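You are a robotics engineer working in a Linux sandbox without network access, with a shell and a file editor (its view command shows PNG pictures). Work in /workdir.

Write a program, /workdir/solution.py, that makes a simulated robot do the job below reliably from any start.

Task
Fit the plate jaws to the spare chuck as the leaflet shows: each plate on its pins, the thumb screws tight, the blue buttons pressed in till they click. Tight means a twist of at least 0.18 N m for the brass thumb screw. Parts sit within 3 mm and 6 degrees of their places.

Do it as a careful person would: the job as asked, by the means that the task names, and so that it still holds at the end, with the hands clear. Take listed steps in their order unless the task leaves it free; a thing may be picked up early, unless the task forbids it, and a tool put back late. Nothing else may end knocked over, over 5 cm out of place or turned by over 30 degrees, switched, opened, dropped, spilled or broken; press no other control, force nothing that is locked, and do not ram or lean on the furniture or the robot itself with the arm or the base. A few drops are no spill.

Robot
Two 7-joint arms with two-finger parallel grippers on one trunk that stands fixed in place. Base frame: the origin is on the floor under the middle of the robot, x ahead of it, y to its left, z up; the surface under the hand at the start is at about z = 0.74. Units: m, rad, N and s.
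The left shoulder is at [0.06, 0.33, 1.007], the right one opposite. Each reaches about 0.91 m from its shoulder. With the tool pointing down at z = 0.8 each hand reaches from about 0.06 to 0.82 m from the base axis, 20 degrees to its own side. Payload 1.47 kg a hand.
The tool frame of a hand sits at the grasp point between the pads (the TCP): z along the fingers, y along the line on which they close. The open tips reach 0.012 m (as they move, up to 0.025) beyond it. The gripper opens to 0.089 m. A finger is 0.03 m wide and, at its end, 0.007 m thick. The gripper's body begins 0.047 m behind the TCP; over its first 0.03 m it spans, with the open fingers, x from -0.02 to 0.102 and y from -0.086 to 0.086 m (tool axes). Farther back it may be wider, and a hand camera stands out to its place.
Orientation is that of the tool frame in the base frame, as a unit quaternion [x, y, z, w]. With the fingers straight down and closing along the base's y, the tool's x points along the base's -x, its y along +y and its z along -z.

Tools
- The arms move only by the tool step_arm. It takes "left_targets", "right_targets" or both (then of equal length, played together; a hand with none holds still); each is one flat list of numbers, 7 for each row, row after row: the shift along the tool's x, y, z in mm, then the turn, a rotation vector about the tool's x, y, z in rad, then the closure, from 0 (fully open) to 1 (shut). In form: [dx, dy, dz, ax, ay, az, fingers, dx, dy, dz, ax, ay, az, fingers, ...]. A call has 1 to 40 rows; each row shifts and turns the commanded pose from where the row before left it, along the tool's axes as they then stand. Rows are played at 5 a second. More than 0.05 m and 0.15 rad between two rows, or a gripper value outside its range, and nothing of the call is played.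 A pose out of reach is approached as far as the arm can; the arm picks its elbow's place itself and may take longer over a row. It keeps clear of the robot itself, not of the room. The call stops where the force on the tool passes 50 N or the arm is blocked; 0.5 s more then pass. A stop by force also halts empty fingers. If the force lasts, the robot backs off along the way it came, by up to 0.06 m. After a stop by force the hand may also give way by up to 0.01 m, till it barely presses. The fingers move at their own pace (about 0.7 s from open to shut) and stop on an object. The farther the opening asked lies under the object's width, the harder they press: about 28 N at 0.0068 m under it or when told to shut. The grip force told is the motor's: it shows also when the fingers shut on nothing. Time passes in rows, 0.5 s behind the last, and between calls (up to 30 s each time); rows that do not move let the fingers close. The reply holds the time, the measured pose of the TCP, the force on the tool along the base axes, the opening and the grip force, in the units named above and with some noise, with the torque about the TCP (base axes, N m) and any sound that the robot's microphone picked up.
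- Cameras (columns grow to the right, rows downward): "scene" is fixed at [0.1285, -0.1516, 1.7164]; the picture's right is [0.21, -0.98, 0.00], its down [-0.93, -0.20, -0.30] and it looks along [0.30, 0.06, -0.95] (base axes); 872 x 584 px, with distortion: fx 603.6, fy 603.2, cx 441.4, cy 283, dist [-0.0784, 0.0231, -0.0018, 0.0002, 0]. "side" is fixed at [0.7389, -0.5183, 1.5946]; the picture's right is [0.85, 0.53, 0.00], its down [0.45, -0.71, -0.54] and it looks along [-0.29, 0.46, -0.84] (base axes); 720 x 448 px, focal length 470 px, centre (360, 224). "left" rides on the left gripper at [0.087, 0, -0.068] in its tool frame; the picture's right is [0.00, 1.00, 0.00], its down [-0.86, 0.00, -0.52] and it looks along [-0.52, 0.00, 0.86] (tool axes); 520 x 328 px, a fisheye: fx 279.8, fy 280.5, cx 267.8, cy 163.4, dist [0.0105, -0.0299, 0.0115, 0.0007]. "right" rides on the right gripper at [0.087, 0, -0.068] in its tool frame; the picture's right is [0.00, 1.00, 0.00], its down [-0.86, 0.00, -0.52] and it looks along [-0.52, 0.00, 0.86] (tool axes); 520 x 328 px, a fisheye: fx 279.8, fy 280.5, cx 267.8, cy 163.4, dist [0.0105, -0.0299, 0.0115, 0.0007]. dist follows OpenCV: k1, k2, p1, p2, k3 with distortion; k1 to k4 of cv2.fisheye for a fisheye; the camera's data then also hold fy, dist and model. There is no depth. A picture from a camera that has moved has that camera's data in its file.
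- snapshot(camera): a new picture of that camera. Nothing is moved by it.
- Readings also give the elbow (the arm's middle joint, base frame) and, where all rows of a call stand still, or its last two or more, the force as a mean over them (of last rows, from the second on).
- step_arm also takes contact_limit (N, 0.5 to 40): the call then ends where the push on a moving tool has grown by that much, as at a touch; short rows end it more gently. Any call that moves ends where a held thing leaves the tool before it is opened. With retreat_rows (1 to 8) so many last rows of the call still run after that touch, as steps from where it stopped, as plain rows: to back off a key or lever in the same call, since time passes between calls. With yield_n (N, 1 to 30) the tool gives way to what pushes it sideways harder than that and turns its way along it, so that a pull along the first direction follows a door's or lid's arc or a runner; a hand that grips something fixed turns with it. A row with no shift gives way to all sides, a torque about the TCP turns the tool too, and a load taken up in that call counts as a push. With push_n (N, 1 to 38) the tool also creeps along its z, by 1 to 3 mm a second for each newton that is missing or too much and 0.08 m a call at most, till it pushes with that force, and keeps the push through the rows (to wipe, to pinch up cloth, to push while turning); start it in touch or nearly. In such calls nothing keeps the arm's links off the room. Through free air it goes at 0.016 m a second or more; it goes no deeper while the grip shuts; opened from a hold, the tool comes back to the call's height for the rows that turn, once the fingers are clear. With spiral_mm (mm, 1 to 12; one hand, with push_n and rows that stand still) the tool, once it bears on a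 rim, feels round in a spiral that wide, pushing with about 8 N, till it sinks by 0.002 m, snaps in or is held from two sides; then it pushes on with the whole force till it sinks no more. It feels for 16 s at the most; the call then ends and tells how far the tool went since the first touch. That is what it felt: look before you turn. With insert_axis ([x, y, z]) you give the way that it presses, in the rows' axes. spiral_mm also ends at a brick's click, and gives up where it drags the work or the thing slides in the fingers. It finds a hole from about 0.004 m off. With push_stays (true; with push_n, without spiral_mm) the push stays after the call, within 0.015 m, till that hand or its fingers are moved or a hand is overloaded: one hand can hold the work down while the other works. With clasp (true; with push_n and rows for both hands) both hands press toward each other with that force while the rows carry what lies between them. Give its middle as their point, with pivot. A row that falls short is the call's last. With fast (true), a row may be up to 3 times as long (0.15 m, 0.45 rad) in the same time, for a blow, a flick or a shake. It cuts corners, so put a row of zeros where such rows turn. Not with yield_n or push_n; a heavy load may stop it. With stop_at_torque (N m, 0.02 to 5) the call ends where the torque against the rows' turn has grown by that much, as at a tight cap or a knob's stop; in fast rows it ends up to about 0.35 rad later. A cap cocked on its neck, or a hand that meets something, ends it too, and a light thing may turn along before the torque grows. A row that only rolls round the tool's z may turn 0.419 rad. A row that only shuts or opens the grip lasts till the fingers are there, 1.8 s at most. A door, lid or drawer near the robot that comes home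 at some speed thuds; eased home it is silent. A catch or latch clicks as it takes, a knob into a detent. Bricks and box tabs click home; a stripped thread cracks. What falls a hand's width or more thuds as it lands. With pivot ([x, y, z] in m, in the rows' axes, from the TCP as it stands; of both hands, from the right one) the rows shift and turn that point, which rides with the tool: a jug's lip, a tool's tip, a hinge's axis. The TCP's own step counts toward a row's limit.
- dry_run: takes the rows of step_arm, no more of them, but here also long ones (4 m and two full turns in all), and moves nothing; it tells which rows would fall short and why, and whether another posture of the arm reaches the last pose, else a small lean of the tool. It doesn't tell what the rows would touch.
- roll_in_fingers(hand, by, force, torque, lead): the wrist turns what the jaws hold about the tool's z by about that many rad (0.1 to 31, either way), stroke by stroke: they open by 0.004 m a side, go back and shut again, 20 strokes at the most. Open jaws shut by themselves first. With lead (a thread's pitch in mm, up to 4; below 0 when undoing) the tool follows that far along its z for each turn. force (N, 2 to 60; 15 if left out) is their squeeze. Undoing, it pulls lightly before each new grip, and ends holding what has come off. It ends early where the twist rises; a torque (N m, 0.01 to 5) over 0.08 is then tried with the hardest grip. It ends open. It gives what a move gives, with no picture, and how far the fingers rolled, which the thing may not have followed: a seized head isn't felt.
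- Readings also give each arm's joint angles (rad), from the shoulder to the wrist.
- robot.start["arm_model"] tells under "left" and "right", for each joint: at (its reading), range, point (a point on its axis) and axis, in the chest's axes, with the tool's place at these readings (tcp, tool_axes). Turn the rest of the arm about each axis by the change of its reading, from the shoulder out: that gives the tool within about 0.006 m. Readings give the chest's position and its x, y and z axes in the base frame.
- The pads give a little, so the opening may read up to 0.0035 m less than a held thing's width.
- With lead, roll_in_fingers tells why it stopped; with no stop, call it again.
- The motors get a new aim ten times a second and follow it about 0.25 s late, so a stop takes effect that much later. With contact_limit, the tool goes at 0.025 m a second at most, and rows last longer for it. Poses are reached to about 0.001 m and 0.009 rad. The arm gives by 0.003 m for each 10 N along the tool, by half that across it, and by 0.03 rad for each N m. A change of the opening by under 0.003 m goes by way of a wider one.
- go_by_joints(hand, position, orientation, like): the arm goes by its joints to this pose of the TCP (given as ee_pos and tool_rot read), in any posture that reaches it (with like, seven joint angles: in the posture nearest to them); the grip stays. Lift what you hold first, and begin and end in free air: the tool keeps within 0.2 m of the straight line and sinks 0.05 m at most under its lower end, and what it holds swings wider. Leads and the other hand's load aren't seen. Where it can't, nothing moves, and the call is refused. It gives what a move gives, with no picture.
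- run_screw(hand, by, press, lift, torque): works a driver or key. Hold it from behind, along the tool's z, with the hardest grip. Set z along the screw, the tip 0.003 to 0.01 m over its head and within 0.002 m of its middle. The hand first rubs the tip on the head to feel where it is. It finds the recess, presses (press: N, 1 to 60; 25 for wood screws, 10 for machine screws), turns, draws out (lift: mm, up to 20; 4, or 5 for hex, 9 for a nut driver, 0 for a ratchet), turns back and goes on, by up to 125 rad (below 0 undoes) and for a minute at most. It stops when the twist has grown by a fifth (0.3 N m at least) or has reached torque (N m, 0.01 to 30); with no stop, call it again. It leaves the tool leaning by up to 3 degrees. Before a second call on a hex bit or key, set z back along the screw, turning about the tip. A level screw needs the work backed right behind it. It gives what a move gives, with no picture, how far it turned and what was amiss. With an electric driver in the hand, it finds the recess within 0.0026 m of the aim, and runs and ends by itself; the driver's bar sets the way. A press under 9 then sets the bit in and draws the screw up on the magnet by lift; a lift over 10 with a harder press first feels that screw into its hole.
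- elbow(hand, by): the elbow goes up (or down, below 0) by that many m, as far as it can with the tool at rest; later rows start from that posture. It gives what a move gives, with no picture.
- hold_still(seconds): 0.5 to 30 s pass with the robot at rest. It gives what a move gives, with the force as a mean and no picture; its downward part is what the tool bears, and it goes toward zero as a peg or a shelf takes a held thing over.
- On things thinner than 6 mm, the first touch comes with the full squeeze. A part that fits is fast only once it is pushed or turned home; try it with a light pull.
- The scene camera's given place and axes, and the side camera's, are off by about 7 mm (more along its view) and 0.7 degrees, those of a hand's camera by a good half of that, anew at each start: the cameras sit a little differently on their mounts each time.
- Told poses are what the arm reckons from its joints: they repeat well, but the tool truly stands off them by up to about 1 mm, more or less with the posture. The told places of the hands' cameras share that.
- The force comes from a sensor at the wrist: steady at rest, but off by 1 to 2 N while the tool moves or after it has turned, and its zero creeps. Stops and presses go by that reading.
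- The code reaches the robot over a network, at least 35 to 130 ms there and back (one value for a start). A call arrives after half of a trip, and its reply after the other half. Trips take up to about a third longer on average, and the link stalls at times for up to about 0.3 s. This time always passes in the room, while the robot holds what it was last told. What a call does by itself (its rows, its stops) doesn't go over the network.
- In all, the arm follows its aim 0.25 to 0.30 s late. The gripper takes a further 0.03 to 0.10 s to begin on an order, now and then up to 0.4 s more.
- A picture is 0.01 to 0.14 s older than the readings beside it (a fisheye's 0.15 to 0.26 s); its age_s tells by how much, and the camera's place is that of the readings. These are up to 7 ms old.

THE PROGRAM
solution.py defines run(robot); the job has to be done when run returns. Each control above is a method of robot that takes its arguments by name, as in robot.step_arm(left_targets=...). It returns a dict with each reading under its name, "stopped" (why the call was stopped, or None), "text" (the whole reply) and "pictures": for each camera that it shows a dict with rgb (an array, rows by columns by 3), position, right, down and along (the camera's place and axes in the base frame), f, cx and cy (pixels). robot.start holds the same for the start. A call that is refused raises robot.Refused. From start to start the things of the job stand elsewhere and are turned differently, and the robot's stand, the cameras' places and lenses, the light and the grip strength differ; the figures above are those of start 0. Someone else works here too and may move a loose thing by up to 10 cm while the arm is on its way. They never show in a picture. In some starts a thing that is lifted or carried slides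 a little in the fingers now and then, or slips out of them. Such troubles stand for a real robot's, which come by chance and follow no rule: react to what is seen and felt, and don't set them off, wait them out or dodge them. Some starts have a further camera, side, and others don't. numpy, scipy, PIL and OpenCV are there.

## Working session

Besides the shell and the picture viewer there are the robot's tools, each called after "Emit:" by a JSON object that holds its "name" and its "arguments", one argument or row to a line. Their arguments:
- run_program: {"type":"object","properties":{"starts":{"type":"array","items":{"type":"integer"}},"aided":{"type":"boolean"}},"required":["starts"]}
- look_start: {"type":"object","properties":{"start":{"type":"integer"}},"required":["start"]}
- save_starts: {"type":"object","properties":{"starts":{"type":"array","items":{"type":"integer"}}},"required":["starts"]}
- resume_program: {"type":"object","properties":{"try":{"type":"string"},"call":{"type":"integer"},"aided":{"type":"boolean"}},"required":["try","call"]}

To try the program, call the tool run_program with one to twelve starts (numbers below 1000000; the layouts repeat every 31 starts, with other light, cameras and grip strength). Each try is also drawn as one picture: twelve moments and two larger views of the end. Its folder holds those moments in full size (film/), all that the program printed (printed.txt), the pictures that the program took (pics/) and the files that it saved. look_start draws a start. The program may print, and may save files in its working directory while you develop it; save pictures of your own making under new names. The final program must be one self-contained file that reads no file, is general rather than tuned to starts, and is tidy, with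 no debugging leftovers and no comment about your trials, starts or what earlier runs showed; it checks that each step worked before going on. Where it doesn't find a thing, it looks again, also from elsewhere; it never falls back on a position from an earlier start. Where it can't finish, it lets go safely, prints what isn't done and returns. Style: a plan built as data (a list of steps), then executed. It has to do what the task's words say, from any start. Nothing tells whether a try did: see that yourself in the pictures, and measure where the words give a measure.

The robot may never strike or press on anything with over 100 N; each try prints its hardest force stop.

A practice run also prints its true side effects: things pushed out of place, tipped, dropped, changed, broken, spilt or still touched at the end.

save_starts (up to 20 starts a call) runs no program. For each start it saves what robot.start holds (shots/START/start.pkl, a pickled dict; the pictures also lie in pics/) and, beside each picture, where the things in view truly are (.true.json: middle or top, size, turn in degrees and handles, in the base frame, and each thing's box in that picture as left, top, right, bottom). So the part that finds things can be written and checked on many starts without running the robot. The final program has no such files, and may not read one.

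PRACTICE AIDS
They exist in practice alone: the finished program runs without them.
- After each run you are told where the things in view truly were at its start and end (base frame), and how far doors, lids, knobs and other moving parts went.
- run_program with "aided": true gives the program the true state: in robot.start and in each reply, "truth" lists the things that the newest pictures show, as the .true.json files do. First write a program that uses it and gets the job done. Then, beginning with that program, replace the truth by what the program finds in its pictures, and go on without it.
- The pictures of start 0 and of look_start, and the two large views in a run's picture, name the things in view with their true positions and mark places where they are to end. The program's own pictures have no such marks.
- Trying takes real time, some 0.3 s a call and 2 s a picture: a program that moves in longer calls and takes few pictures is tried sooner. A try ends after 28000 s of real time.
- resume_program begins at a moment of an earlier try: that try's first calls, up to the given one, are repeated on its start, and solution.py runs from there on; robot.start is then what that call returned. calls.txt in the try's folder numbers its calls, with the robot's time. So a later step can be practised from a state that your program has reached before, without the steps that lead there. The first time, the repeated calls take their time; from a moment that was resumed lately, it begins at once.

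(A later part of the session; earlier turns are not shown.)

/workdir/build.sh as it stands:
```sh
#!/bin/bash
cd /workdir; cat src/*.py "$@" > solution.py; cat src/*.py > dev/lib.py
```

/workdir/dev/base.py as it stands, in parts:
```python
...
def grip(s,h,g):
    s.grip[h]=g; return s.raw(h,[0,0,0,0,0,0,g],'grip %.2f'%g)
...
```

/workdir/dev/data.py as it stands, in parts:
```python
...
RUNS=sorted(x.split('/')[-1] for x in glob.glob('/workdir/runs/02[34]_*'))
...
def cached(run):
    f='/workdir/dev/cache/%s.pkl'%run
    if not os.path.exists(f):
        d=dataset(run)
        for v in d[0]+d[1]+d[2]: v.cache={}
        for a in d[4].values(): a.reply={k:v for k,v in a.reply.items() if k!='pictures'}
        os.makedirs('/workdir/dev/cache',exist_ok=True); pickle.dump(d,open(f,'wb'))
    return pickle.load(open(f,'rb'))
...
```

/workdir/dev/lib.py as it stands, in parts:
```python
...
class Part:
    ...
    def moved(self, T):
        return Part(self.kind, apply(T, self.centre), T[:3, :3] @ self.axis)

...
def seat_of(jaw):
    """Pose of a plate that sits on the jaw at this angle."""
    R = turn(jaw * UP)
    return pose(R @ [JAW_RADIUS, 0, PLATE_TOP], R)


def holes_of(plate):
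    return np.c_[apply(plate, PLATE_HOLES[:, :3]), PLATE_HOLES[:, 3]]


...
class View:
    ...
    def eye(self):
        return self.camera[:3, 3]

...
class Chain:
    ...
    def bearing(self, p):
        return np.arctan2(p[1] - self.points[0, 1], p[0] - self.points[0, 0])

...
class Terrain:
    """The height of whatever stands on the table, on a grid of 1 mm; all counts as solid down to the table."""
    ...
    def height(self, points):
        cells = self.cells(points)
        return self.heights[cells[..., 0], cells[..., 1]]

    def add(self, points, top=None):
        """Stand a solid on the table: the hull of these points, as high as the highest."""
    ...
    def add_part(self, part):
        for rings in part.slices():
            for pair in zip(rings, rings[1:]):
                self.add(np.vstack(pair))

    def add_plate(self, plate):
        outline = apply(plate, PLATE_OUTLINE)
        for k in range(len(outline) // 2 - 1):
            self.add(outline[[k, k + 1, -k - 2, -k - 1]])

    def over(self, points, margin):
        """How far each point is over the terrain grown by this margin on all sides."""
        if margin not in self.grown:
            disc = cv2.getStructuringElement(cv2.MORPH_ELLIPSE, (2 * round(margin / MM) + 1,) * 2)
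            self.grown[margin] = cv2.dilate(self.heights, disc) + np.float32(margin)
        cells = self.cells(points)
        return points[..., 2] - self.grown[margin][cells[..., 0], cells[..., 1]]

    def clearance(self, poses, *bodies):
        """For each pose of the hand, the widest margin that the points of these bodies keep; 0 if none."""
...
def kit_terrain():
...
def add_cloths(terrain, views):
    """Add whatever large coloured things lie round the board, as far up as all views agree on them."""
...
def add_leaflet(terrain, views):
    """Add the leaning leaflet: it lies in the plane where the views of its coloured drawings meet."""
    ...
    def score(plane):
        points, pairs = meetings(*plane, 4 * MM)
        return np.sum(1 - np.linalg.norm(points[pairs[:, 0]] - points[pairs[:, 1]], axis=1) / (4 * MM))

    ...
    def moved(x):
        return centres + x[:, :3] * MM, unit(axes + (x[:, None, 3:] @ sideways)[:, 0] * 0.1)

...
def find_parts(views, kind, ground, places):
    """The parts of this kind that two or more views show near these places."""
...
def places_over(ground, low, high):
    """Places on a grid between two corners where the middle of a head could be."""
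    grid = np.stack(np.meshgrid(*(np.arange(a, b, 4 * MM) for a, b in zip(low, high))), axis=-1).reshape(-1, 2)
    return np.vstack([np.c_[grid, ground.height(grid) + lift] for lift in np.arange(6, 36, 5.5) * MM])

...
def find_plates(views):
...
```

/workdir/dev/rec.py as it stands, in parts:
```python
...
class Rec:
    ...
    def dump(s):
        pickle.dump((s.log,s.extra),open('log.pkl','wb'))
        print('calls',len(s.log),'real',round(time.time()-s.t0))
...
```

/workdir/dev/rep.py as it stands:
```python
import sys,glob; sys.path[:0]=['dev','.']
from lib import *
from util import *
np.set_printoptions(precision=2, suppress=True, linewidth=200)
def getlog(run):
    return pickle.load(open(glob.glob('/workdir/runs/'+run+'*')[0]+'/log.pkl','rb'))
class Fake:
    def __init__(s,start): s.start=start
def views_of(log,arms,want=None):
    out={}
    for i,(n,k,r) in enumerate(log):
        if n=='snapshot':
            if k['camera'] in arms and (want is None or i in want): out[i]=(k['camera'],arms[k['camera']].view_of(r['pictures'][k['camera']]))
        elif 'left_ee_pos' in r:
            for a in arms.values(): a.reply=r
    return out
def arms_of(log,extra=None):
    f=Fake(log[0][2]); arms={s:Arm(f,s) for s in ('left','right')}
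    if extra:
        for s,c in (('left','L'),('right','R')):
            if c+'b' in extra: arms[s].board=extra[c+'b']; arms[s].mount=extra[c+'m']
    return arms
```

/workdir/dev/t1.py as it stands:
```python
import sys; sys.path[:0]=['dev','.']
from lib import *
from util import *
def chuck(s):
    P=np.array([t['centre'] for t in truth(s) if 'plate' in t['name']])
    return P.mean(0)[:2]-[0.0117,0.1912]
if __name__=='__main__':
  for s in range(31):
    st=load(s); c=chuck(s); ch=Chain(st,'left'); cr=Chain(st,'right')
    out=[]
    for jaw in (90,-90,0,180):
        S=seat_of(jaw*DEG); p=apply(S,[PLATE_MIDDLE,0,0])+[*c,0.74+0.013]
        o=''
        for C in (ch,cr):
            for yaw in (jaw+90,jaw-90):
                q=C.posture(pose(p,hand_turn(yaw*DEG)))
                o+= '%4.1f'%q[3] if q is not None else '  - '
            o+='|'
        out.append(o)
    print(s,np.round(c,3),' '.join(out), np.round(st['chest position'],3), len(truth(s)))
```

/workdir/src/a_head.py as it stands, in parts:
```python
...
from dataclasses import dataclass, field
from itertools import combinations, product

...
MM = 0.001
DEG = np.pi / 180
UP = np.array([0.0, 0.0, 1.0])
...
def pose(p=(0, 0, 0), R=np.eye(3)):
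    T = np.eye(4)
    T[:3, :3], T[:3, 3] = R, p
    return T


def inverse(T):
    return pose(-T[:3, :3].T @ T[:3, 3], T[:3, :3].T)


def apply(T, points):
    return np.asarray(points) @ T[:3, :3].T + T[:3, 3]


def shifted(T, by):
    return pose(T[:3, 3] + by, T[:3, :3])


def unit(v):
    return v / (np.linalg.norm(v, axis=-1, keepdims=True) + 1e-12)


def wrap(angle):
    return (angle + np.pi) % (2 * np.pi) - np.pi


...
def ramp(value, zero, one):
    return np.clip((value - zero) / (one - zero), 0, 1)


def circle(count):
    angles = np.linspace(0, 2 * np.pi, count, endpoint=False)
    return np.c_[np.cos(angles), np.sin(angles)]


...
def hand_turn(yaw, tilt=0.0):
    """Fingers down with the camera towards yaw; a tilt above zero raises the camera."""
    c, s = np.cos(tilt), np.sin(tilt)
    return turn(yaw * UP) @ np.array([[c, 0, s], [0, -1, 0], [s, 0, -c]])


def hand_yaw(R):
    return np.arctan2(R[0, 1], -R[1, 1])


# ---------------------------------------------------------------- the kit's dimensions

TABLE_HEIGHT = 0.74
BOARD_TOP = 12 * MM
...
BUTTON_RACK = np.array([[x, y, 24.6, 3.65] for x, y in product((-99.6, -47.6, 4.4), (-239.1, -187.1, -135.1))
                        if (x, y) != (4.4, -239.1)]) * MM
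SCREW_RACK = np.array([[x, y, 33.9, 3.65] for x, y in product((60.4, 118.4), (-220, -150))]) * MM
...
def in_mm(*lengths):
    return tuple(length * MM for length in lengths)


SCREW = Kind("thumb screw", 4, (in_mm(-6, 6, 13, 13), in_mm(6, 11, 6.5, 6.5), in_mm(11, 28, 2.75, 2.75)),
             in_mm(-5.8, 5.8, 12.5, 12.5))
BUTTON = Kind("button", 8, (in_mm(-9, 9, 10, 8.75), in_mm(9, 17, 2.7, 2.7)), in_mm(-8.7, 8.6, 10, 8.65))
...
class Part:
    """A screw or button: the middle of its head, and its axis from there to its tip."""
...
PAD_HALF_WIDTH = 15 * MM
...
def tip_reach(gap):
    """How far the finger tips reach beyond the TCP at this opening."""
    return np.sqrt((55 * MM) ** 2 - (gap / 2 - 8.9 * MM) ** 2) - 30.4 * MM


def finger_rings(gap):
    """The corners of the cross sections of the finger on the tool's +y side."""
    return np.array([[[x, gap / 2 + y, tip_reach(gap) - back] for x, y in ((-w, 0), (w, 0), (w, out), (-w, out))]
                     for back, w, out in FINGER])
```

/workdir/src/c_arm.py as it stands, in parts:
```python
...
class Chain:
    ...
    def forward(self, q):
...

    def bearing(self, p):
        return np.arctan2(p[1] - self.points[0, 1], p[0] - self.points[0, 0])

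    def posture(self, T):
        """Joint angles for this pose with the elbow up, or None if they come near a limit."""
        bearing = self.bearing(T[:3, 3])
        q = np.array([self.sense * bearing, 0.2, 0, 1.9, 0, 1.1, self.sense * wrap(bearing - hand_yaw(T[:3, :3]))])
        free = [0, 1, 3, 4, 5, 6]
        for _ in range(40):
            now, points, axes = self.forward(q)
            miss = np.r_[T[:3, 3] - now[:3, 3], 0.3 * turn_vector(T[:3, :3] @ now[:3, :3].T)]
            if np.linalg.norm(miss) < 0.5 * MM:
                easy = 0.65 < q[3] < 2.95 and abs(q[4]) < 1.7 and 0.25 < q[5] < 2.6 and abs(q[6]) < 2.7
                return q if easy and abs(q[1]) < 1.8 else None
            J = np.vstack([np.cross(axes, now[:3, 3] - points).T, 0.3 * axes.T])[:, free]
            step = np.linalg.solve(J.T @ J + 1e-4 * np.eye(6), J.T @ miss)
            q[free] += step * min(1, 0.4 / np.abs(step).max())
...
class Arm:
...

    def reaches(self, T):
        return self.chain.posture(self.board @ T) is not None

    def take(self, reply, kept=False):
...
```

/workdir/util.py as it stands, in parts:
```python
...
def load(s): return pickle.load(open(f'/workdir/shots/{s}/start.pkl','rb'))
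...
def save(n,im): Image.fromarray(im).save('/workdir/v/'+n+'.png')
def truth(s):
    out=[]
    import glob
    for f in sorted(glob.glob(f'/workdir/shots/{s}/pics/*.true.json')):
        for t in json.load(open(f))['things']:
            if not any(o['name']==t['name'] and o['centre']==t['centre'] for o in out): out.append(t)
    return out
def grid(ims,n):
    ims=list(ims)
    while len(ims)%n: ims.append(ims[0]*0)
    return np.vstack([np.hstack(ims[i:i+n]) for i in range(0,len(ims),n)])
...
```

```bash
cd /workdir && cat > src/g_grips.py <<'EOF'
# ---------------------------------------------------------------- choosing how to hold a part

BENDS = np.arange(-130, 131, 10) * DEG
OFFSETS = np.array([[x, 0, -depth] for x, depth in product(range(-16, 17, 4), (-5.5, -3.5, -1.5, 0.5, 2, 3.5, 5.5))]) * MM
STEEPEST = 70 * DEG
FINGER_PLAY = 9 * MM


def skin(rings, step):
    """Points on the sides of a body, given the corners of its cross sections."""
    def between(a, b):
        return np.linspace(a, b, int(np.linalg.norm(b - a, axis=-1).max() / step) + 2)

    return np.vstack([between(ring[k - 1], ring[k]) for pair in zip(rings, rings[1:])
                      for ring in between(*pair) for k in range(len(ring))])


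def box_rings(*sections):
    """Cross sections along the tool's z, each given as z, x from, x to and half its width in mm."""
    return np.array([[[x0, -y, z], [x1, -y, z], [x1, y, z], [x0, y, z]] for z, x0, x1, y in sections]) * MM


HAND_BODY = np.vstack([skin(rings, 9 * MM) for rings in (
    box_rings((-43, 0, 0, 54), (-43, -24, 24, 54), (-75, -28, 28, 54), (-100, -39, 39, 48), (-215, -46, 46, 46)),
    box_rings((-80, -35, -35, 20), (-80, -60, -35, 20), (-122, -60, -35, 20)),
    box_rings((-62, 90, 94, 30), (-73, 25, 100, 30), (-86, 25, 106, 30), (-125, 25, 80, 30)))])


@cache
def hand_points(narrow, wide):
    """Points on the finger tips and on the rest of the hand, as the fingers move between two openings."""
    rings = finger_rings(narrow)
    rings[:, 2:] = finger_rings(wide)[:, 2:]
    face = rings[0].copy()
    face[2:] = rings[0, 1::-1]
    tips, fingers = skin([face, rings[0]], 4 * MM), np.vstack([skin(rings[:4], 4 * MM), skin(rings[3:], 7 * MM)])
    tips, fingers = (np.unique(np.vstack([points, points * [1, -1, 1]]).round(6), axis=0) for points in (tips, fingers))
    return tips, np.vstack([fingers, HAND_BODY])


def way_out(poses):
    """The steepest way out from round a part: square to the line on which the fingers close."""
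    closing = poses[..., :3, 1]
    return unit(UP - closing * closing[..., 2:])


def room_score(margins):
    return np.where(margins > 0, np.interp(margins, Terrain.MARGINS, (-6, -3, -1.5, -0.5, 0)), -np.inf)


@dataclass
class Holds:
    """Ways to hold a kind of part, in the tool's frame: its axis at several bends, its centre at several offsets."""
    kind: Kind
    axes: np.ndarray
    centres: np.ndarray

    @classmethod
    def all_for(cls, kind):
        return cls(kind, np.c_[np.sin(BENDS), 0 * BENDS, np.cos(BENDS)], OFFSETS + tip_reach(2 * kind.radius) * UP)

    def firmness(self):
        """A score for how much of the head's length lies well between the pads."""
        t0, t1 = self.kind.sections[0][:2]
        line = self.centres[:, None] + self.axes[:, None, None] * np.linspace(t0 + MM, t1 - MM, 9)[:, None]
        inside = np.minimum(PAD_HALF_WIDTH - np.abs(line[..., 0]), tip_reach(2 * self.kind.radius) - line[..., 2])
        return np.where(inside.max(axis=-1) > 2.5 * MM, 7 * np.sqrt(ramp(inside, 0, 4 * MM).mean(axis=-1)), -np.inf)

    def poses(self, part):
        """The poses of the hand, by bend, offset and roll about the part's axis."""
        def frames(sides, axes):
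            sides, axes = np.broadcast_arrays(sides, axes)
            return np.stack([np.cross(sides, axes), sides, axes], axis=-1)

        level = unit(np.cross(UP, part.axis) + [0, 1e-6, 0])
        rolled = frames(circle(24) @ [level, np.cross(part.axis, level)], part.axis)
        turns = rolled @ np.swapaxes(frames([0, 1.0, 0], self.axes), 1, 2)[:, None, None]
        poses = np.tile(np.eye(4), (len(self.axes), len(self.centres), len(rolled), 1, 1))
        poses[..., :3, :3] = turns
        poses[..., :3, 3] = part.centre - (turns @ self.centres[:, None, :, None])[..., 0]
        return poses


class Grips:
    """The scored poses of one hand round a part. The costly checks are made only for those that would be chosen."""

    def __init__(self, arm, terrain, part, holds):
        self.arm, self.terrain, self.poses = arm, terrain, holds.poses(part)
        self.bodies = hand_points(2 * part.kind.radius, 2 * part.kind.radius + FINGER_PLAY)
        tilts = np.arccos(np.clip(-self.poses[..., 2, 2], -1, 1))
        twists = np.abs(wrap(np.arctan2(self.poses[..., 0, 1], -self.poses[..., 1, 1]) - arm.bearing(part.centre)))
        self.ease = -(tilts / (40 * DEG)) ** 2 - 3 * np.abs(self.poses[..., 2, 1]) - 0.02 * twists ** 2
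        self.scores = np.full(tilts.shape, -np.inf)
        some = (tilts < STEEPEST) & (np.abs(self.poses[..., 2, 1]) < 0.75) & np.isfinite(holds.firmness())[..., None]
        self.scores[some] = self.ease[some] + room_score(terrain.clearance(self.poses[some], self.bodies[0][::3]))
        self.checked = set()

    def check(self, bend, offset):
        """Check the best roll for this hold; gives its pose if that had been done before."""
        roll = self.scores[bend, offset].argmax()
        if (bend, roll) in self.checked:
            return self.poses[bend, offset, roll]
        self.checked.add((bend, roll))
        some = np.flatnonzero(np.isfinite(self.scores[bend, :, roll]))
        poses = self.poses[bend, some, roll]
        margins = self.terrain.clearance(poses, *self.bodies)
        for back in in_mm(8, 20, 40) if abs(poses[0, 2, 1]) > 0.02 else ():
            poses_back = poses + pose(back * way_out(poses[0]), np.zeros((3, 3))) - np.diag([0, 0, 0, 1])
            margins = np.minimum(margins, self.terrain.clearance(poses_back, *self.bodies))
        if margins.any() and not self.arm.can_work_at(poses[margins.argmax()], self.terrain):
            margins = 0 * margins
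        self.scores[bend, some, roll] = self.ease[bend, some, roll] + room_score(margins)
        return None


def best_hold(values, least, *ends):
    """The hold that scores best with its grips at each end: the score and the poses, or None under the least score."""
    while True:
        totals = values + sum(grips.scores.max(axis=2) for grips in ends)
        best = np.unravel_index(totals.argmax(), totals.shape)
        if totals[best] <= least:
            return None
        poses = [grips.check(*best) for grips in ends]
        if all(T is not None for T in poses):
            return totals[best], *poses

EOF
python - <<'EOF'
import re
p='/workdir/src/a_head.py'; s=open(p).read()
s=s.replace("from itertools import combinations, product","from functools import cache\nfrom itertools import product")
open(p,'w').write(s)
EOF
python --version; python dev/t1.py | head -40; python - <<'EOF'
import sys; sys.path[:0]=['dev','.']
from rep import *
st=load(0); print(st['arm_model']['right'])
EOF
```

```text
Python 3.13.15
0 [ 0.485 -0.115]  1.8 1.8| 2.1 2.1|  1.2 1.2| 2.3  - |  1.2 1.2| 1.9 1.9|  1.8 1.8| 2.4 2.4| [ 0.    -0.     1.007] 16
1 [0.435 0.035]  2.3 2.3| 1.8 1.8|  2.0 2.0| 2.2 2.2|  2.0 2.0| 1.8 1.8|  2.4 2.4| 2.2 2.2| [ 0.    -0.     1.007] 16
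2 [ 0.385 -0.115]  2.1 2.1| 2.4 2.4|  1.6 1.6| 2.6  - |  1.7 1.7| 2.3 2.3|  2.0 2.0| 2.7 2.7| [ 0.    -0.     1.007] 16
3 [0.435 0.035]  2.3 2.3| 1.8 1.8|  2.0 2.0| 2.2 2.2|  2.0 2.0| 1.8 1.8|  2.4 2.4| 2.2 2.2| [0.    0.    1.007] 16
4 [0.435 0.035]  2.3 2.3| 1.8 1.8|  2.0 2.0| 2.2 2.2|  2.0 2.0| 1.8 1.8|  2.4 2.4| 2.2 2.2| [-0.     0.     1.007] 16
5 [ 0.485 -0.115]  1.8 1.8| 2.1 2.1|  1.2 1.2| 2.3  - |  1.2 1.2| 1.9 1.9|  1.8 1.8| 2.4 2.4| [-0.     0.     1.007] 16
6 [ 0.385 -0.015]  2.4 2.4| 2.1 2.1|  2.0 2.0| 2.4 2.4|  2.0 2.0| 2.1 2.1|  2.4 2.4| 2.5 2.5| [-0.     0.     1.007] 16
7 [0.485 0.035]  2.2 2.2| 1.6 1.6|  1.8 1.8| 2.0 2.0|  1.8 1.8| 1.6 1.6|  2.2 2.2| 2.1 2.1| [0.    0.    1.007] 16
8 [ 0.385 -0.015]  2.4 2.4| 2.1 2.1|  2.0 2.0| 2.4 2.4|  2.0 2.0| 2.1 2.1|  2.4 2.4| 2.5 2.5| [ 0.    -0.     1.007] 16
9 [ 0.385 -0.015]  2.4 2.4| 2.1 2.1|  2.0 2.0| 2.4 2.4|  2.0 2.0| 2.1 2.1|  2.4 2.4| 2.5 2.5| [-0.     0.     1.007] 16
10 [0.535 0.035]  2.0 2.0| 1.4 1.4|  1.7 1.7| 1.8 1.8|  1.5 1.5| 1.3 1.3|  2.1 2.1| 1.9 1.9| [-0.     0.     1.007] 16
11 [ 0.385 -0.015]  2.4 2.4| 2.1 2.1|  2.0 2.0| 2.4 2.4|  2.0 2.0| 2.1 2.1|  2.4 2.4| 2.5 2.5| [-0.    -0.     1.007] 16
12 [0.385 0.035]  2.5 2.5| 1.9 1.9|  2.2 2.2| 2.3 2.3|  2.1 2.1| 1.9 1.9|  2.5 2.5| 2.3 2.3| [-0.     0.     1.007] 16
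13 [ 0.385 -0.015]  2.4 2.4| 2.1 2.1|  2.0 2.0| 2.4 2.4|  2.0 2.0| 2.1 2.1|  2.4 2.4| 2.5 2.5| [0.    0.    1.007] 16
14 [ 0.585 -0.015]  1.7 1.7| 1.3 1.3|  1.2 1.2| 1.7  - |  1.1 1.1| 1.2 1.2|  1.8 1.8| 1.9 1.9| [0.    0.    1.007] 16
15 [0.385 0.035]  2.5 2.5| 1.9 1.9|  2.2 2.2| 2.3 2.3|  2.1 2.1| 1.9 1.9|  2.5 2.5| 2.3 2.3| [ 0.    -0.     1.007] 16
16 [ 0.485 -0.015]  2.1 2.1| 1.8 1.8|  1.7 1.7| 2.1 2.1|  1.6 1.6| 1.7 1.7|  2.1 2.1| 2.2 2.2| [0.    0.    1.007] 16
17 [0.385 0.035]  2.5 2.5| 1.9 1.9|  2.2 2.2| 2.3 2.3|  2.1 2.1| 1.9 1.9|  2.5 2.5| 2.3 2.3| [-0.    -0.     1.007] 16
18 [0.435 0.035]  2.3 2.3| 1.8 1.8|  2.0 2.0| 2.2 2.2|  2.0 2.0| 1.8 1.8|  2.4 2.4| 2.2 2.2| [ 0.    -0.     1.007] 16
19 [ 0.485 -0.015]  2.1 2.1| 1.8 1.8|  1.7 1.7| 2.1 2.1|  1.6 1.6| 1.7 1.7|  2.1 2.1| 2.2 2.2| [ 0.    -0.     1.007] 16
20 [0.435 0.035]  2.3 2.3| 1.8 1.8|  2.0 2.0| 2.2 2.2|  2.0 2.0| 1.8 1.8|  2.4 2.4| 2.2 2.2| [-0.    -0.     1.007] 16
21 [0.435 0.035]  2.3 2.3| 1.8 1.8|  2.0 2.0| 2.2 2.2|  2.0 2.0| 1.8 1.8|  2.4 2.4| 2.2 2.2| [-0.    -0.     1.007] 16
22 [ 0.385 -0.115]  2.1 2.1| 2.4 2.4|  1.6 1.6| 2.6  - |  1.7 1.7| 2.3 2.3|  2.0 2.0| 2.7 2.7| [0.    0.    1.007] 16
23 [0.385 0.034]  2.5 2.5| 1.9 1.9|  2.1 2.1| 2.3 2.3|  2.1 2.1| 1.9 1.9|  2.5 2.5| 2.3 2.3| [ 0.    -0.     1.007] 16
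24 [ 0.435 -0.015]  2.2 2.2| 1.9 1.9|  1.8 1.8| 2.3 2.3|  1.8 1.8| 1.9 1.9|  2.2 2.2| 2.3 2.3| [-0.     0.     1.007] 16
25 [ 0.485 -0.015]  2.1 2.1| 1.8 1.8|  1.7 1.7| 2.1 2.1|  1.6 1.6| 1.7 1.7|  2.1 2.1| 2.2 2.2| [-0.     0.     1.007] 16
26 [0.535 0.035]  2.0 2.0| 1.4 1.4|  1.7 1.7| 1.8 1.8|  1.5 1.5| 1.3 1.3|  2.1 2.1| 1.9 1.9| [ 0.    -0.     1.007] 16
27 [0.535 0.035]  2.0 2.0| 1.4 1.4|  1.7 1.7| 1.8 1.8|  1.5 1.5| 1.3 1.3|  2.1 2.1| 1.9 1.9| [ 0.    -0.     1.007] 16
28 [0.485 0.035]  2.2 2.2| 1.6 1.6|  1.8 1.8| 2.0 2.0|  1.8 1.8| 1.6 1.6|  2.2 2.2| 2.1 2.1| [-0.     0.     1.007] 16
29 [ 0.485 -0.116]  1.8 1.8| 2.1 2.1|  1.2 1.2| 2.3  - |  1.2 1.2| 1.9 1.9|  1.8 1.8| 2.4 2.4| [-0.    -0.     1.007] 16
30 [0.435 0.035]  2.3 2.3| 1.8 1.8|  2.0 2.0| 2.2 2.2|  2.0 2.0| 1.8 1.8|  2.4 2.4| 2.2 2.2| [-0.    -0.     1.007] 16
{'at': [1.08141, -0.72518, -0.76568, 2.24729, -0.47979, 1.47341, -2.63405], 'range': [[-3.05433, 3.05433], [-2.02458, 2.05949], [-3.05433, 3.05433], [-0.05236, 3.15905], [-3.05433, 3.05433], [-1.65806, 3.10669], [-3.05433, 3.05433]], 'point': [[0.06, -0.33, 0.0], [0.06, -0.33, 0.0], [-0.0314, -0.5015, 0.2193], [0.0141, -0.4936, 0.2444], [0.3351, -0.356, 0.28], [0.3351, -0.356, 0.28], [0.4017, -0.319, 0.1831]], 'axis': [[0.0, 0.0, 1.0], [-0.8826, 0.4701, 0.0], [-0.3118, -0.5854, 0.7484], [-0.3925, 0.7967, 0.4596], [0.8699, 0.4838, -0.0957], [-0.486, 0.8739, 0.0002], [0.0012, 0.0009, -1.0]], 'slides': [False, False, False, False, False, False, False], 'tcp': [0.4019, -0.3188, 0.0333], 'tool_axes': [[-1.0, -0.0001, -0.0012], [-0.0001, 1.0, 0.0009], [0.0012, 0.0009, -1.0]]}
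```

```bash
cd /workdir && python - <<'EOF'
p='/workdir/src/c_arm.py'; s=open(p).read()
s=s.replace('''    def reaches(self, T):
        return self.chain.posture(self.board @ T) is not None
''','''    def bearing(self, p):
        """The direction from the shoulder to a place."""
        return self.chain.bearing(apply(self.board, p)) - np.arctan2(self.board[1, 0], self.board[0, 0])

    def reaches(self, T):
        return self.chain.posture(self.board @ T) is not None

    def can_work_at(self, T, terrain):
        """Whether the hand can come down to this pose, with the wrist and the forearm clear of the terrain."""
        q = self.chain.posture(self.board @ T)
        if q is None or not self.reaches(shifted(upright(T), 60 * MM * UP)):
            return False
        elbow, wrist = apply(inverse(self.board), self.chain.forward(q)[1][3:5])
        ball = unit(np.array([[0, 0, -1], *np.c_[circle(8), -np.ones(8)], *np.c_[circle(8), np.zeros(8)]])) * 58 * MM
        return terrain.over(np.linspace(wrist, elbow, 6)[:, None] + ball, 8 * MM).min() > 0
''')
open(p,'w').write(s)
p='/workdir/src/a_head.py'; s=open(p).read()
s=s.replace('''def hand_yaw(R):
    return np.arctan2(R[0, 1], -R[1, 1])
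''','''def hand_yaw(R):
    return np.arctan2(R[..., 0, 1], -R[..., 1, 1])


def upright(T):
    return pose(T[:3, 3], hand_turn(hand_yaw(T)))
''')
s=s.replace('''def shifted(T, by):
    return pose(T[:3, 3] + by, T[:3, :3])
''','''def shifted(T, by):
    T = T.copy()
    T[..., :3, 3] += by
    return T
''')
open(p,'w').write(s)
p='/workdir/src/g_grips.py'; s=open(p).read()
s=s.replace('''            poses_back = poses + pose(back * way_out(poses[0]), np.zeros((3, 3))) - np.diag([0, 0, 0, 1])
            margins = np.minimum(margins, self.terrain.clearance(poses_back, *self.bodies))
''','''            margins = np.minimum(margins, self.terrain.clearance(shifted(poses, back * way_out(poses)), *self.bodies))
''')
s=s.replace("np.abs(wrap(np.arctan2(self.poses[..., 0, 1], -self.poses[..., 1, 1]) - arm.bearing(part.centre)))","wrap(hand_yaw(self.poses) - arm.bearing(part.centre))")
s+='''
def standing(kind, hole, depth):
    """A part that stands with its tip this deep in a hole."""
    return Part(kind, hole[:3] + (kind.tip - depth) * UP, -UP)


@dataclass
class Move:
    score: float
    arm: Arm
    part: Part
    grip: np.ndarray
    target: Part


class Router:
    """Finds the way for a part. On it the part may be laid on a flat place and stood in a rack, to be gripped anew."""
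    GOOD, ANY = -2.5, -20.0
    FLAT_PLACES = np.array([[-73, -213], [-21, -213], [-73, -161], [-21, -161], [89, -185], [-60, 205], [80, 205]]) * MM

    def __init__(self, arms, terrain, kind):
        self.arms, self.terrain, self.holds, self.known = arms, terrain, Holds.all_for(kind), {}

        def crowding(place, reach):
            around = place[:2] + np.vstack([circle(32) * r for r in np.arange(0, reach, 3 * MM)])
            return np.mean(terrain.height(around) > place[2] + MM)

        holes = SCREW_RACK if kind is SCREW else np.vstack([BUTTON_RACK, SCREW_RACK])
        holes = sorted((hole for hole in holes if not crowding(hole, 22 * MM)), key=lambda hole: crowding(hole, 70 * MM))
        self.stands = [standing(kind, hole, 0.6 * (kind.tip - kind.shoulder)) for hole in holes]
        places = np.c_[self.FLAT_PLACES, terrain.height(self.FLAT_PLACES)]
        self.beds = [Part(kind, place + kind.radius * UP, np.r_[heading, 0]) for place in places
                     if place[2] < 35 * MM and not crowding(place, 32 * MM) for heading in circle(4)[[1, 0, 3]]]

    def grips(self, arm, part):
        if (arm, part) not in self.known:
            self.known[arm, part] = Grips(arm, self.terrain, part, self.holds)
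        return self.known[arm, part]

    def move(self, part, target, least, bend=np.pi):
        """The best single move that bends the hand no more than this from the part's axis; earlier arms are preferred."""
        values, best = np.where(np.abs(BENDS)[:, None] <= bend, self.holds.firmness(), -np.inf), None
        for arm in self.arms:
            found = best_hold(values, least, self.grips(arm, part), self.grips(arm, target))
            if found:
                best, least = Move(found[0], arm, part, found[1], target), found[0] + 1.5
        return best

    def route(self, part, stops, goal, least):
        """The first move of a way by one of each list of stops."""
        if not stops:
            return self.move(part, goal, least, 21 * DEG)
        for stop in stops[0]:
            move = self.move(part, stop, least)
            if move and self.route(stop, stops[1:], goal, least):
                return move
        return None

    def first_move(self, part, goal, direct=True):
        ways = [[], [self.stands], [self.beds, self.stands]][0 if direct else 1:]
        return next(filter(None, (self.route(part, stops, goal, least) for least in (self.GOOD, self.ANY) for stops in ways)), None)

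'''
open(p,'w').write(s)
EOF
./build.sh; cat > dev/t16.py <<'EOF'
from data import *
ground=kit_terrain()
places=places_over(ground,(-0.2,-0.42),(0.3,0.3))
for run in RUNS[:8]:
    right,close,left,T,arms=cached(run)
    for kind,name in ((SCREW,'screw'),(BUTTON,'button')):
        F=find_parts(right,kind,ground,places)
        for t in [t for t in T if t['kind']==name and 5<t['tilt']<170][:kind.count]:
            f=min(F,key=lambda f:np.linalg.norm(f.centre-t['p']))
            print(run,name,t['p']*1e3,t['tilt'],t['yaw'],'found heading %.0f'%(np.arctan2(f.axis[1],f.axis[0])/DEG),'lean %.0f'%(f.lean/DEG))
EOF
python dev/t16.py; python dev/t11.py
```

```text
023_start0 screw [ 143.7 -102.    21. ] 65 10.0 found heading -109 lean 64
023_start0 button [-159.3   -9.     9. ] 86 -88.0 found heading 0 lean 84
023_start0 button [-158.3 -236.     9. ] 86 83.0 found heading -1 lean 84
023_start0 button [-158.3  -87.     9. ] 86 87.0 found heading 4 lean 85
023_start2 screw [  26.7 -168.    29. ] 37 103.0 found heading 3 lean 38
023_start2 button [-162.3 -216.     9. ] 86 -56.0 found heading 34 lean 84
023_start35 screw [155.7  15.   34. ] 7 165.0 found heading -6 lean 7
023_start35 screw [  25.7 -211.    30. ] 42 53.0 found heading -2 lean 41
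023_start35 button [-157.3 -249.     9. ] 86 -106.0 found heading -16 lean 83
023_start6 screw [  -8.3 -263.    30. ] 42 -75.0 found heading -62 lean 43
023_start6 button [-19.3 -94.   21. ] 86 178.0 found heading -90 lean 80
023_start6 button [-153.3 -205.     9. ] 87 -82.0 found heading 4 lean 84
023_start6 button [-157.3  -84.     9. ] 86 75.0 found heading -17 lean 85
024_start103 button [ 194.7 -254.     9. ] 86 95.0 found heading 179 lean 89
024_start175 screw [136.7 -70.   21. ] 65 140.0 found heading -4 lean 67
024_start175 screw [-92.3  14.   21. ] 65 -143.0 found heading -55 lean 0
024_start175 button [   4.7 -294.     9. ] 86 -22.0 found heading 88 lean 84
024_start175 button [-159.3   10.     9. ] 86 -91.0 found heading 1 lean 85
024_start207 button [-114.3  -93.    21. ] 86 2.0 found heading -93 lean 81
023_start0 0.74 0.74 3.8s 
023_start2 0.74 0.74 3.1s 
023_start35 0.74 0.74 4.1s 
023_start6 0.7401 0.74 4.1s 
024_start103 0.7401 0.74 3.9s 
024_start143 0.7401 0.74 4.3s 
024_start175 0.7399 0.74 4.1s 
024_start207 0.7401 0.74 4.3s 
024_start242 0.74 0.74 3.9s 
024_start275 0.74 0.74 3.8s 
024_start293 0.7401 0.74 3.8s 
024_start324 0.74 0.74 3.8s 
024_start363 0.74 0.74 3.3s 
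024_start38 0.7401 0.74 3.9s 
024_start402 0.74 0.7399 4.2s 
024_start71 0.7399 0.7399 4.0s 
0 106 [ 0.62 -0.27 -0.33  0.02] [0.22 0.4  0.34 0.43] [0.49 0.51 0.54 0.55 0.55] 0.7828924026012838
0 22 [ 0.64 -0.26 -0.39 -1.84] [0.47 0.51 0.73 1.72] [0.51 0.62 0.64 0.66 0.67] 0.7377319086541699
1 46 [ 0.67 -0.17 -0.38 -0.18] [0.21 0.46 0.34 0.74] [0.53 0.56 0.58 0.6  0.61] 0.7438417950650418
1 18 [ 0.94 -0.41  0.01  0.25] [0.48 0.39 0.63 1.32] [0.62 0.62 0.64 0.65 0.67] 0.7109383784497019
```

```bash
cd /workdir && cat > dev/t17.py <<'EOF'
from data import *
import time
def world(run):
    f='/workdir/dev/cache/w_%s.pkl'%run
    right,close,left,T,arms=cached(run)
    if not os.path.exists(f):
        ground=kit_terrain(); t=time.time(); add_cloths(ground,right+left); t1=time.time(); add_leaflet(ground,right+left); t2=time.time()
        places=places_over(ground,(-0.2,-0.42),(0.3,0.3))
        parts=[p for kind in (SCREW,BUTTON) for p in find_parts(right,kind,ground,places)]
        plates=[p for p in find_plates(right+left) if p[2,3]<0.04]
        print('cloth %.1f leaflet %.1f'%(t1-t,t2-t1),len(parts),len(plates))
        pickle.dump((ground.heights,parts,plates),open(f,'wb'))
    h,parts,plates=pickle.load(open(f,'rb'))
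    return Terrain(h),parts,plates,arms
def terrain_of(ground,parts,plates):
    t=Terrain(ground.heights)
    for p in parts: t.add_part(p)
    for p in plates: t.add_plate(p)
    return t
def desc(m):
    hold=m.part.moved(inverse(m.grip))
    return '%s score %.1f bend %d x %.0f d %.1f yaw %d tilt %d roll %d -> %s lean %d'%(m.arm.side,m.score,round(np.arctan2(hold.axis[0],hold.axis[2])/DEG),hold.centre[0]*1e3,(tip_reach(2*m.part.kind.radius)-hold.centre[2])*1e3,hand_yaw(m.grip)/DEG,np.arcsin(m.grip[2,0])/DEG,np.arcsin(m.grip[2,1])/DEG,(m.target.centre*1e3).round(),m.target.lean/DEG)+(' h %d'%(np.arctan2(m.target.axis[1],m.target.axis[0])/DEG) if m.target.lean>1 else '')
if __name__=='__main__':
  for run in [r for r in RUNS if len(sys.argv)==1 or r.split('start')[1] in sys.argv[1:]]:
    ground,parts,plates,arms=world(run); A=[arms['right'],arms['left']]
    seats=[seat_of(j*90*DEG) for j in range(4)]
    print(run,len(parts))
    for part in parts:
        t=time.time(); kind=part.kind
        goal=standing(kind,holes_of(seats[3])[0 if kind is SCREW else 3],0.0105 if kind is SCREW else 0.008)
        r=Router(A,terrain_of(ground,[],seats),kind); m=r.route(part,[],goal,r.GOOD)
        if m is None:
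            r=Router(A,terrain_of(ground,[p for p in parts if p is not part],plates),kind); m=r.first_move(part,goal,False); tag='PARK'
        else:
            r=Router(A,terrain_of(ground,[p for p in parts if p is not part],seats),kind); m=r.first_move(part,goal); tag='    '
        if tag=='PARK' or m is None or m.score<3 or m.arm.side=='left': print('  ',tag,kind.name[:5],(part.centre*1e3).round(),'lean %d h %d'%(part.lean/DEG,np.arctan2(part.axis[1],part.axis[0])/DEG),'|',desc(m) if m else 'NONE!!!!','%.1fs'%(time.time()-t),flush=True)
EOF
python dev/t17.py 0 2 35
```

```text
cloth 1.2 leaflet 0.2 12 4
023_start0 12
   PARK thumb [147. -93.  26.] lean 64 h -108 | NONE!!!! 2.2s
   PARK thumb [  48. -305.    6.] lean 179 h -99 | NONE!!!! 2.0s
   PARK thumb [-94.  15.  40.] lean 0 h -82 | right score 6.3 bend 0 x 8 d 5.5 yaw 7 tilt 0 roll 0 -> [-100. -187.   42.] lean 0 0.7s
   PARK butto [-162.  -87.    9.] lean 85 h 3 | left score -3.0 bend 30 x -8 d -3.5 yaw 3 tilt 55 roll 0 -> [-100. -187.   37.] lean 0 3.1s
   PARK butto [ -89. -303.    9.] lean 179 h 57 | NONE!!!! 2.2s
   PARK butto [-163.  -10.    9.] lean 84 h 0 | left score -2.6 bend 20 x -8 d -1.5 yaw 0 tilt 64 roll 0 -> [-100. -187.   37.] lean 0 3.1s
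   PARK butto [-162. -236.    9.] lean 84 h -1 | right score 1.2 bend 110 x 12 d 3.5 yaw -1 tilt -25 roll 0 -> [ -73. -213.   35.] lean 90 h 90 3.4s
cloth 1.3 leaflet 0.2 12 4
023_start2 12
        thumb [  21. -169.   38.] lean 38 h 3 | left score 4.5 bend 10 x -8 d 3.5 yaw 3 tilt 28 roll 0 -> [-36. -75. 102.] lean 0 4.0s
        butto [-55. -92.  29.] lean 0 h -54 | right score 1.0 bend 0 x 12 d 0.5 yaw 65 tilt 0 roll 0 -> [-36. -75.  91.] lean 0 1.1s
        butto [-137.  -89.   29.] lean 0 h -55 | left score 4.8 bend 0 x 0 d 3.5 yaw -70 tilt 0 roll 0 -> [-36. -75.  91.] lean 0 6.5s
   PARK butto [-165. -218.    9.] lean 83 h 33 | left score 3.8 bend 90 x 12 d 3.5 yaw 33 tilt -6 roll 0 -> [ -73. -213.   35.] lean 90 h 0 8.9s
cloth 1.3 leaflet 0.2 12 4
023_start35 12
        butto [  66. -100.   29.] lean 0 h 13 | right score 0.9 bend -10 x -0 d 0.5 yaw 103 tilt 10 roll 0 -> [-36. -75.  91.] lean 0 1.4s
        butto [-46. -98.  29.] lean 0 h -65 | right score 2.5 bend 0 x 12 d 0.5 yaw 69 tilt 0 roll 0 -> [-36. -75.  91.] lean 0 0.7s
        butto [-92. -49.  29.] lean 0 h -43 | right score -2.3 bend -10 x 8 d -1.5 yaw 32 tilt 10 roll 0 -> [-100. -239.   37.] lean 0 2.2s
        butto [151. -52.  28.] lean 0 h -17 | right score 2.7 bend 0 x 12 d 3.5 yaw -2 tilt 0 roll 0 -> [-36. -75.  91.] lean 0 0.6s
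   PARK butto [-160. -248.    8.] lean 83 h -16 | left score -2.8 bend 30 x -8 d -3.5 yaw -16 tilt 53 roll 0 -> [-100. -239.   37.] lean 0 2.8s
```

```bash
cd /workdir && sed -i 's/    return Terrain(h),parts,plates,arms/    for p in parts: p.kind=SCREW if p.kind==SCREW else BUTTON\n    return Terrain(h),parts,plates,arms/' dev/t17.py && cat > dev/t18.py <<'EOF'
from t17 import *
def tpic(t):
    h=t.heights[100:720,130:1060][::-1,::-1]
    return cv2.applyColorMap(np.clip(h/0.09*255,0,255).astype(np.uint8),cv2.COLORMAP_TURBO)[...,::-1]
if __name__=='__main__':
    ims=[]
    for s in sys.argv[1:]:
        run=[r for r in RUNS if r.split('start')[1]==s][0]
        ground,parts,plates,arms=world(run); ims.append(tpic(terrain_of(ground,parts,plates)))
    save('a',grid(ims,1))
EOF
python dev/t18.py 0 35; python dev/t17.py 0
```

```text
023_start0 12
   PARK thumb [147. -93.  26.] lean 64 h -108 | NONE!!!! 1.2s
   PARK thumb [  48. -305.    6.] lean 179 h -99 | NONE!!!! 1.1s
   PARK thumb [-94.  15.  40.] lean 0 h -82 | right score 6.3 bend 0 x 8 d 5.5 yaw 7 tilt 0 roll 0 -> [  60. -220.   52.] lean 0 0.7s
   PARK butto [-162.  -87.    9.] lean 85 h 3 | left score -3.0 bend 30 x -8 d -3.5 yaw 3 tilt 55 roll 0 -> [-100. -187.   37.] lean 0 3.3s
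   PARK butto [ -89. -303.    9.] lean 179 h 57 | NONE!!!! 2.3s
   PARK butto [-163.  -10.    9.] lean 84 h 0 | left score -2.6 bend 20 x -8 d -1.5 yaw 0 tilt 64 roll 0 -> [-100. -187.   37.] lean 0 3.2s
   PARK butto [-162. -236.    9.] lean 84 h -1 | right score 1.2 bend 110 x 12 d 3.5 yaw -1 tilt -25 roll 0 -> [ -73. -213.   35.] lean 90 h 90 3.3s
```

View /workdir/v/a.png

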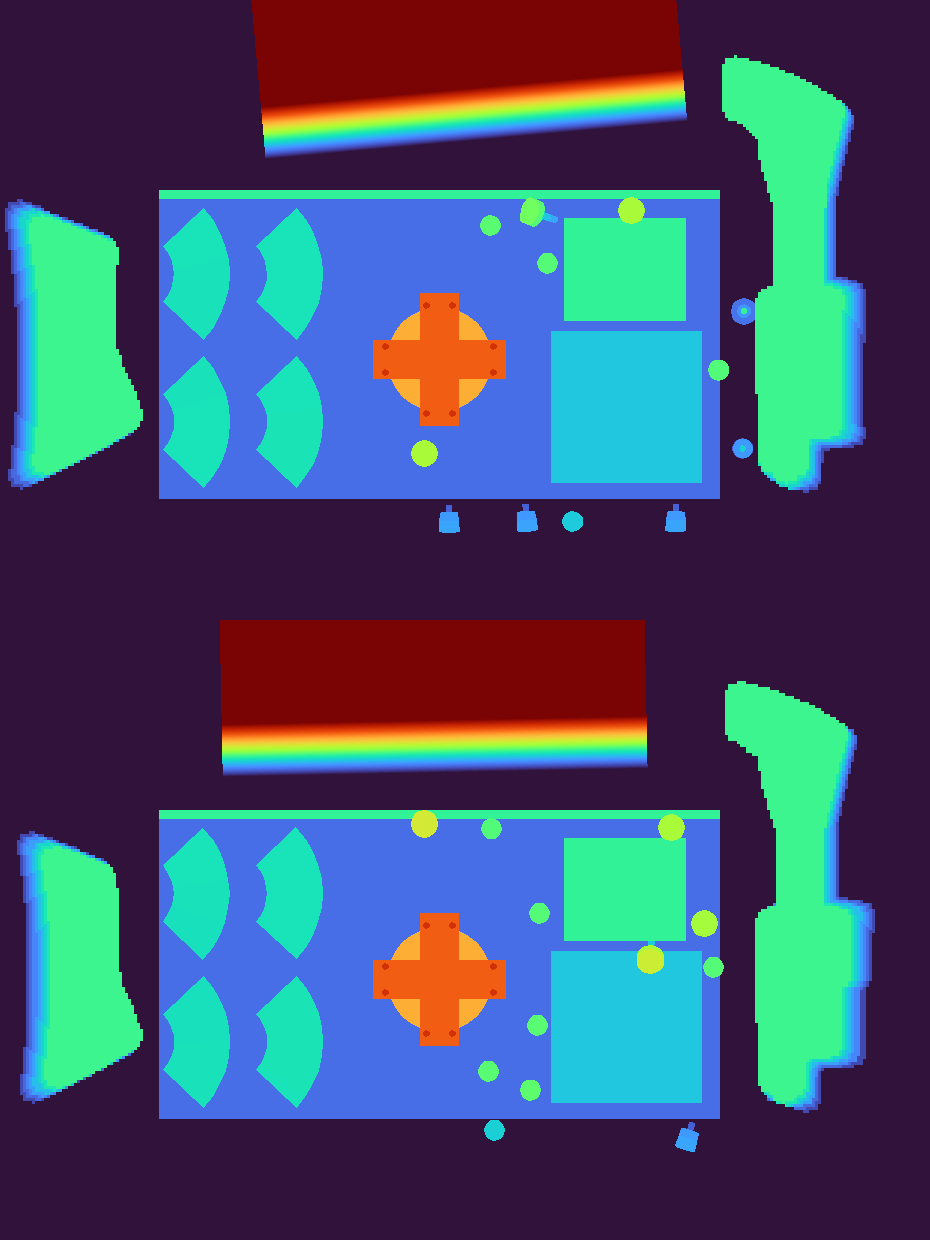

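```bash
cd /workdir && cat > dev/t19.py <<'EOF'
from t1 import *
have={int(s)%31 for s in (0,2,35,6,38,71,103,143,175,207,242,275,293,324,363,402)}
for s in range(31):
    c=np.r_[chuck(s),0.74]; o=''
    for t in truth(s):
        if 'plate' in t['name']: continue
        p=((np.array(t['centre'])-c)*1e3).round().astype(int)
        if t['tilt']>12: o+=' %s(%d,%d,%d)%d'%('S' if 'screw' in t['name'] else 'b',*p,t['tilt'])
    print(s,'*' if s in have else ' ',o)
EOF
python dev/t19.py
```

```text
0 *  S(48,-304,17)180 S(144,-102,21)65 b(-89,-303,13)180 b(-159,-9,9)86 b(-158,-236,9)86 b(-158,-87,9)86
1    b(10,-295,9)86
2 *  S(27,-168,29)37 b(-162,-216,9)86
3    b(-158,-25,9)86
4 *  S(26,-211,30)42 b(-157,-249,9)86
5   
6 *  S(53,-299,17)180 S(-8,-263,30)42 b(-19,-94,21)86 b(-153,-205,9)87 b(-157,-84,9)86
7 *  S(143,-79,21)65 b(-35,-300,9)86
8    S(139,5,21)65 b(-35,-298,9)86 b(42,-297,9)86
9 *  S(28,-158,29)34 S(-125,-177,28)25 b(-174,-261,13)180 b(131,-89,21)86 b(-158,2,9)86
10 *  b(195,-254,9)86 b(-139,-322,13)180
11   
12    b(-159,-97,9)86 b(-158,-4,9)86
13    b(75,-295,9)86
14 *  b(-164,-118,9)86
15   
16    b(-159,-231,9)86 b(14,-295,9)86
17    b(55,-296,9)86
18    b(-104,-302,9)86 b(32,-299,9)86
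19 *  S(230,-208,17)180 S(43,-304,17)180 b(-12,-303,13)180
20 *  S(137,-70,21)65 b(5,-294,9)86 b(-159,10,9)86
21 *  S(55,-300,17)180 b(-114,-94,21)86
22 *  S(154,-130,29)13
23   
24    b(-162,-152,9)86
25 *  S(-102,-298,13)90
26    b(-153,-187,10)90 b(19,-302,13)180
27 *  S(104,-336,17)180 b(-122,-298,9)86
28   
29    b(-91,-300,9)86 b(54,-297,9)86
30 * 
```

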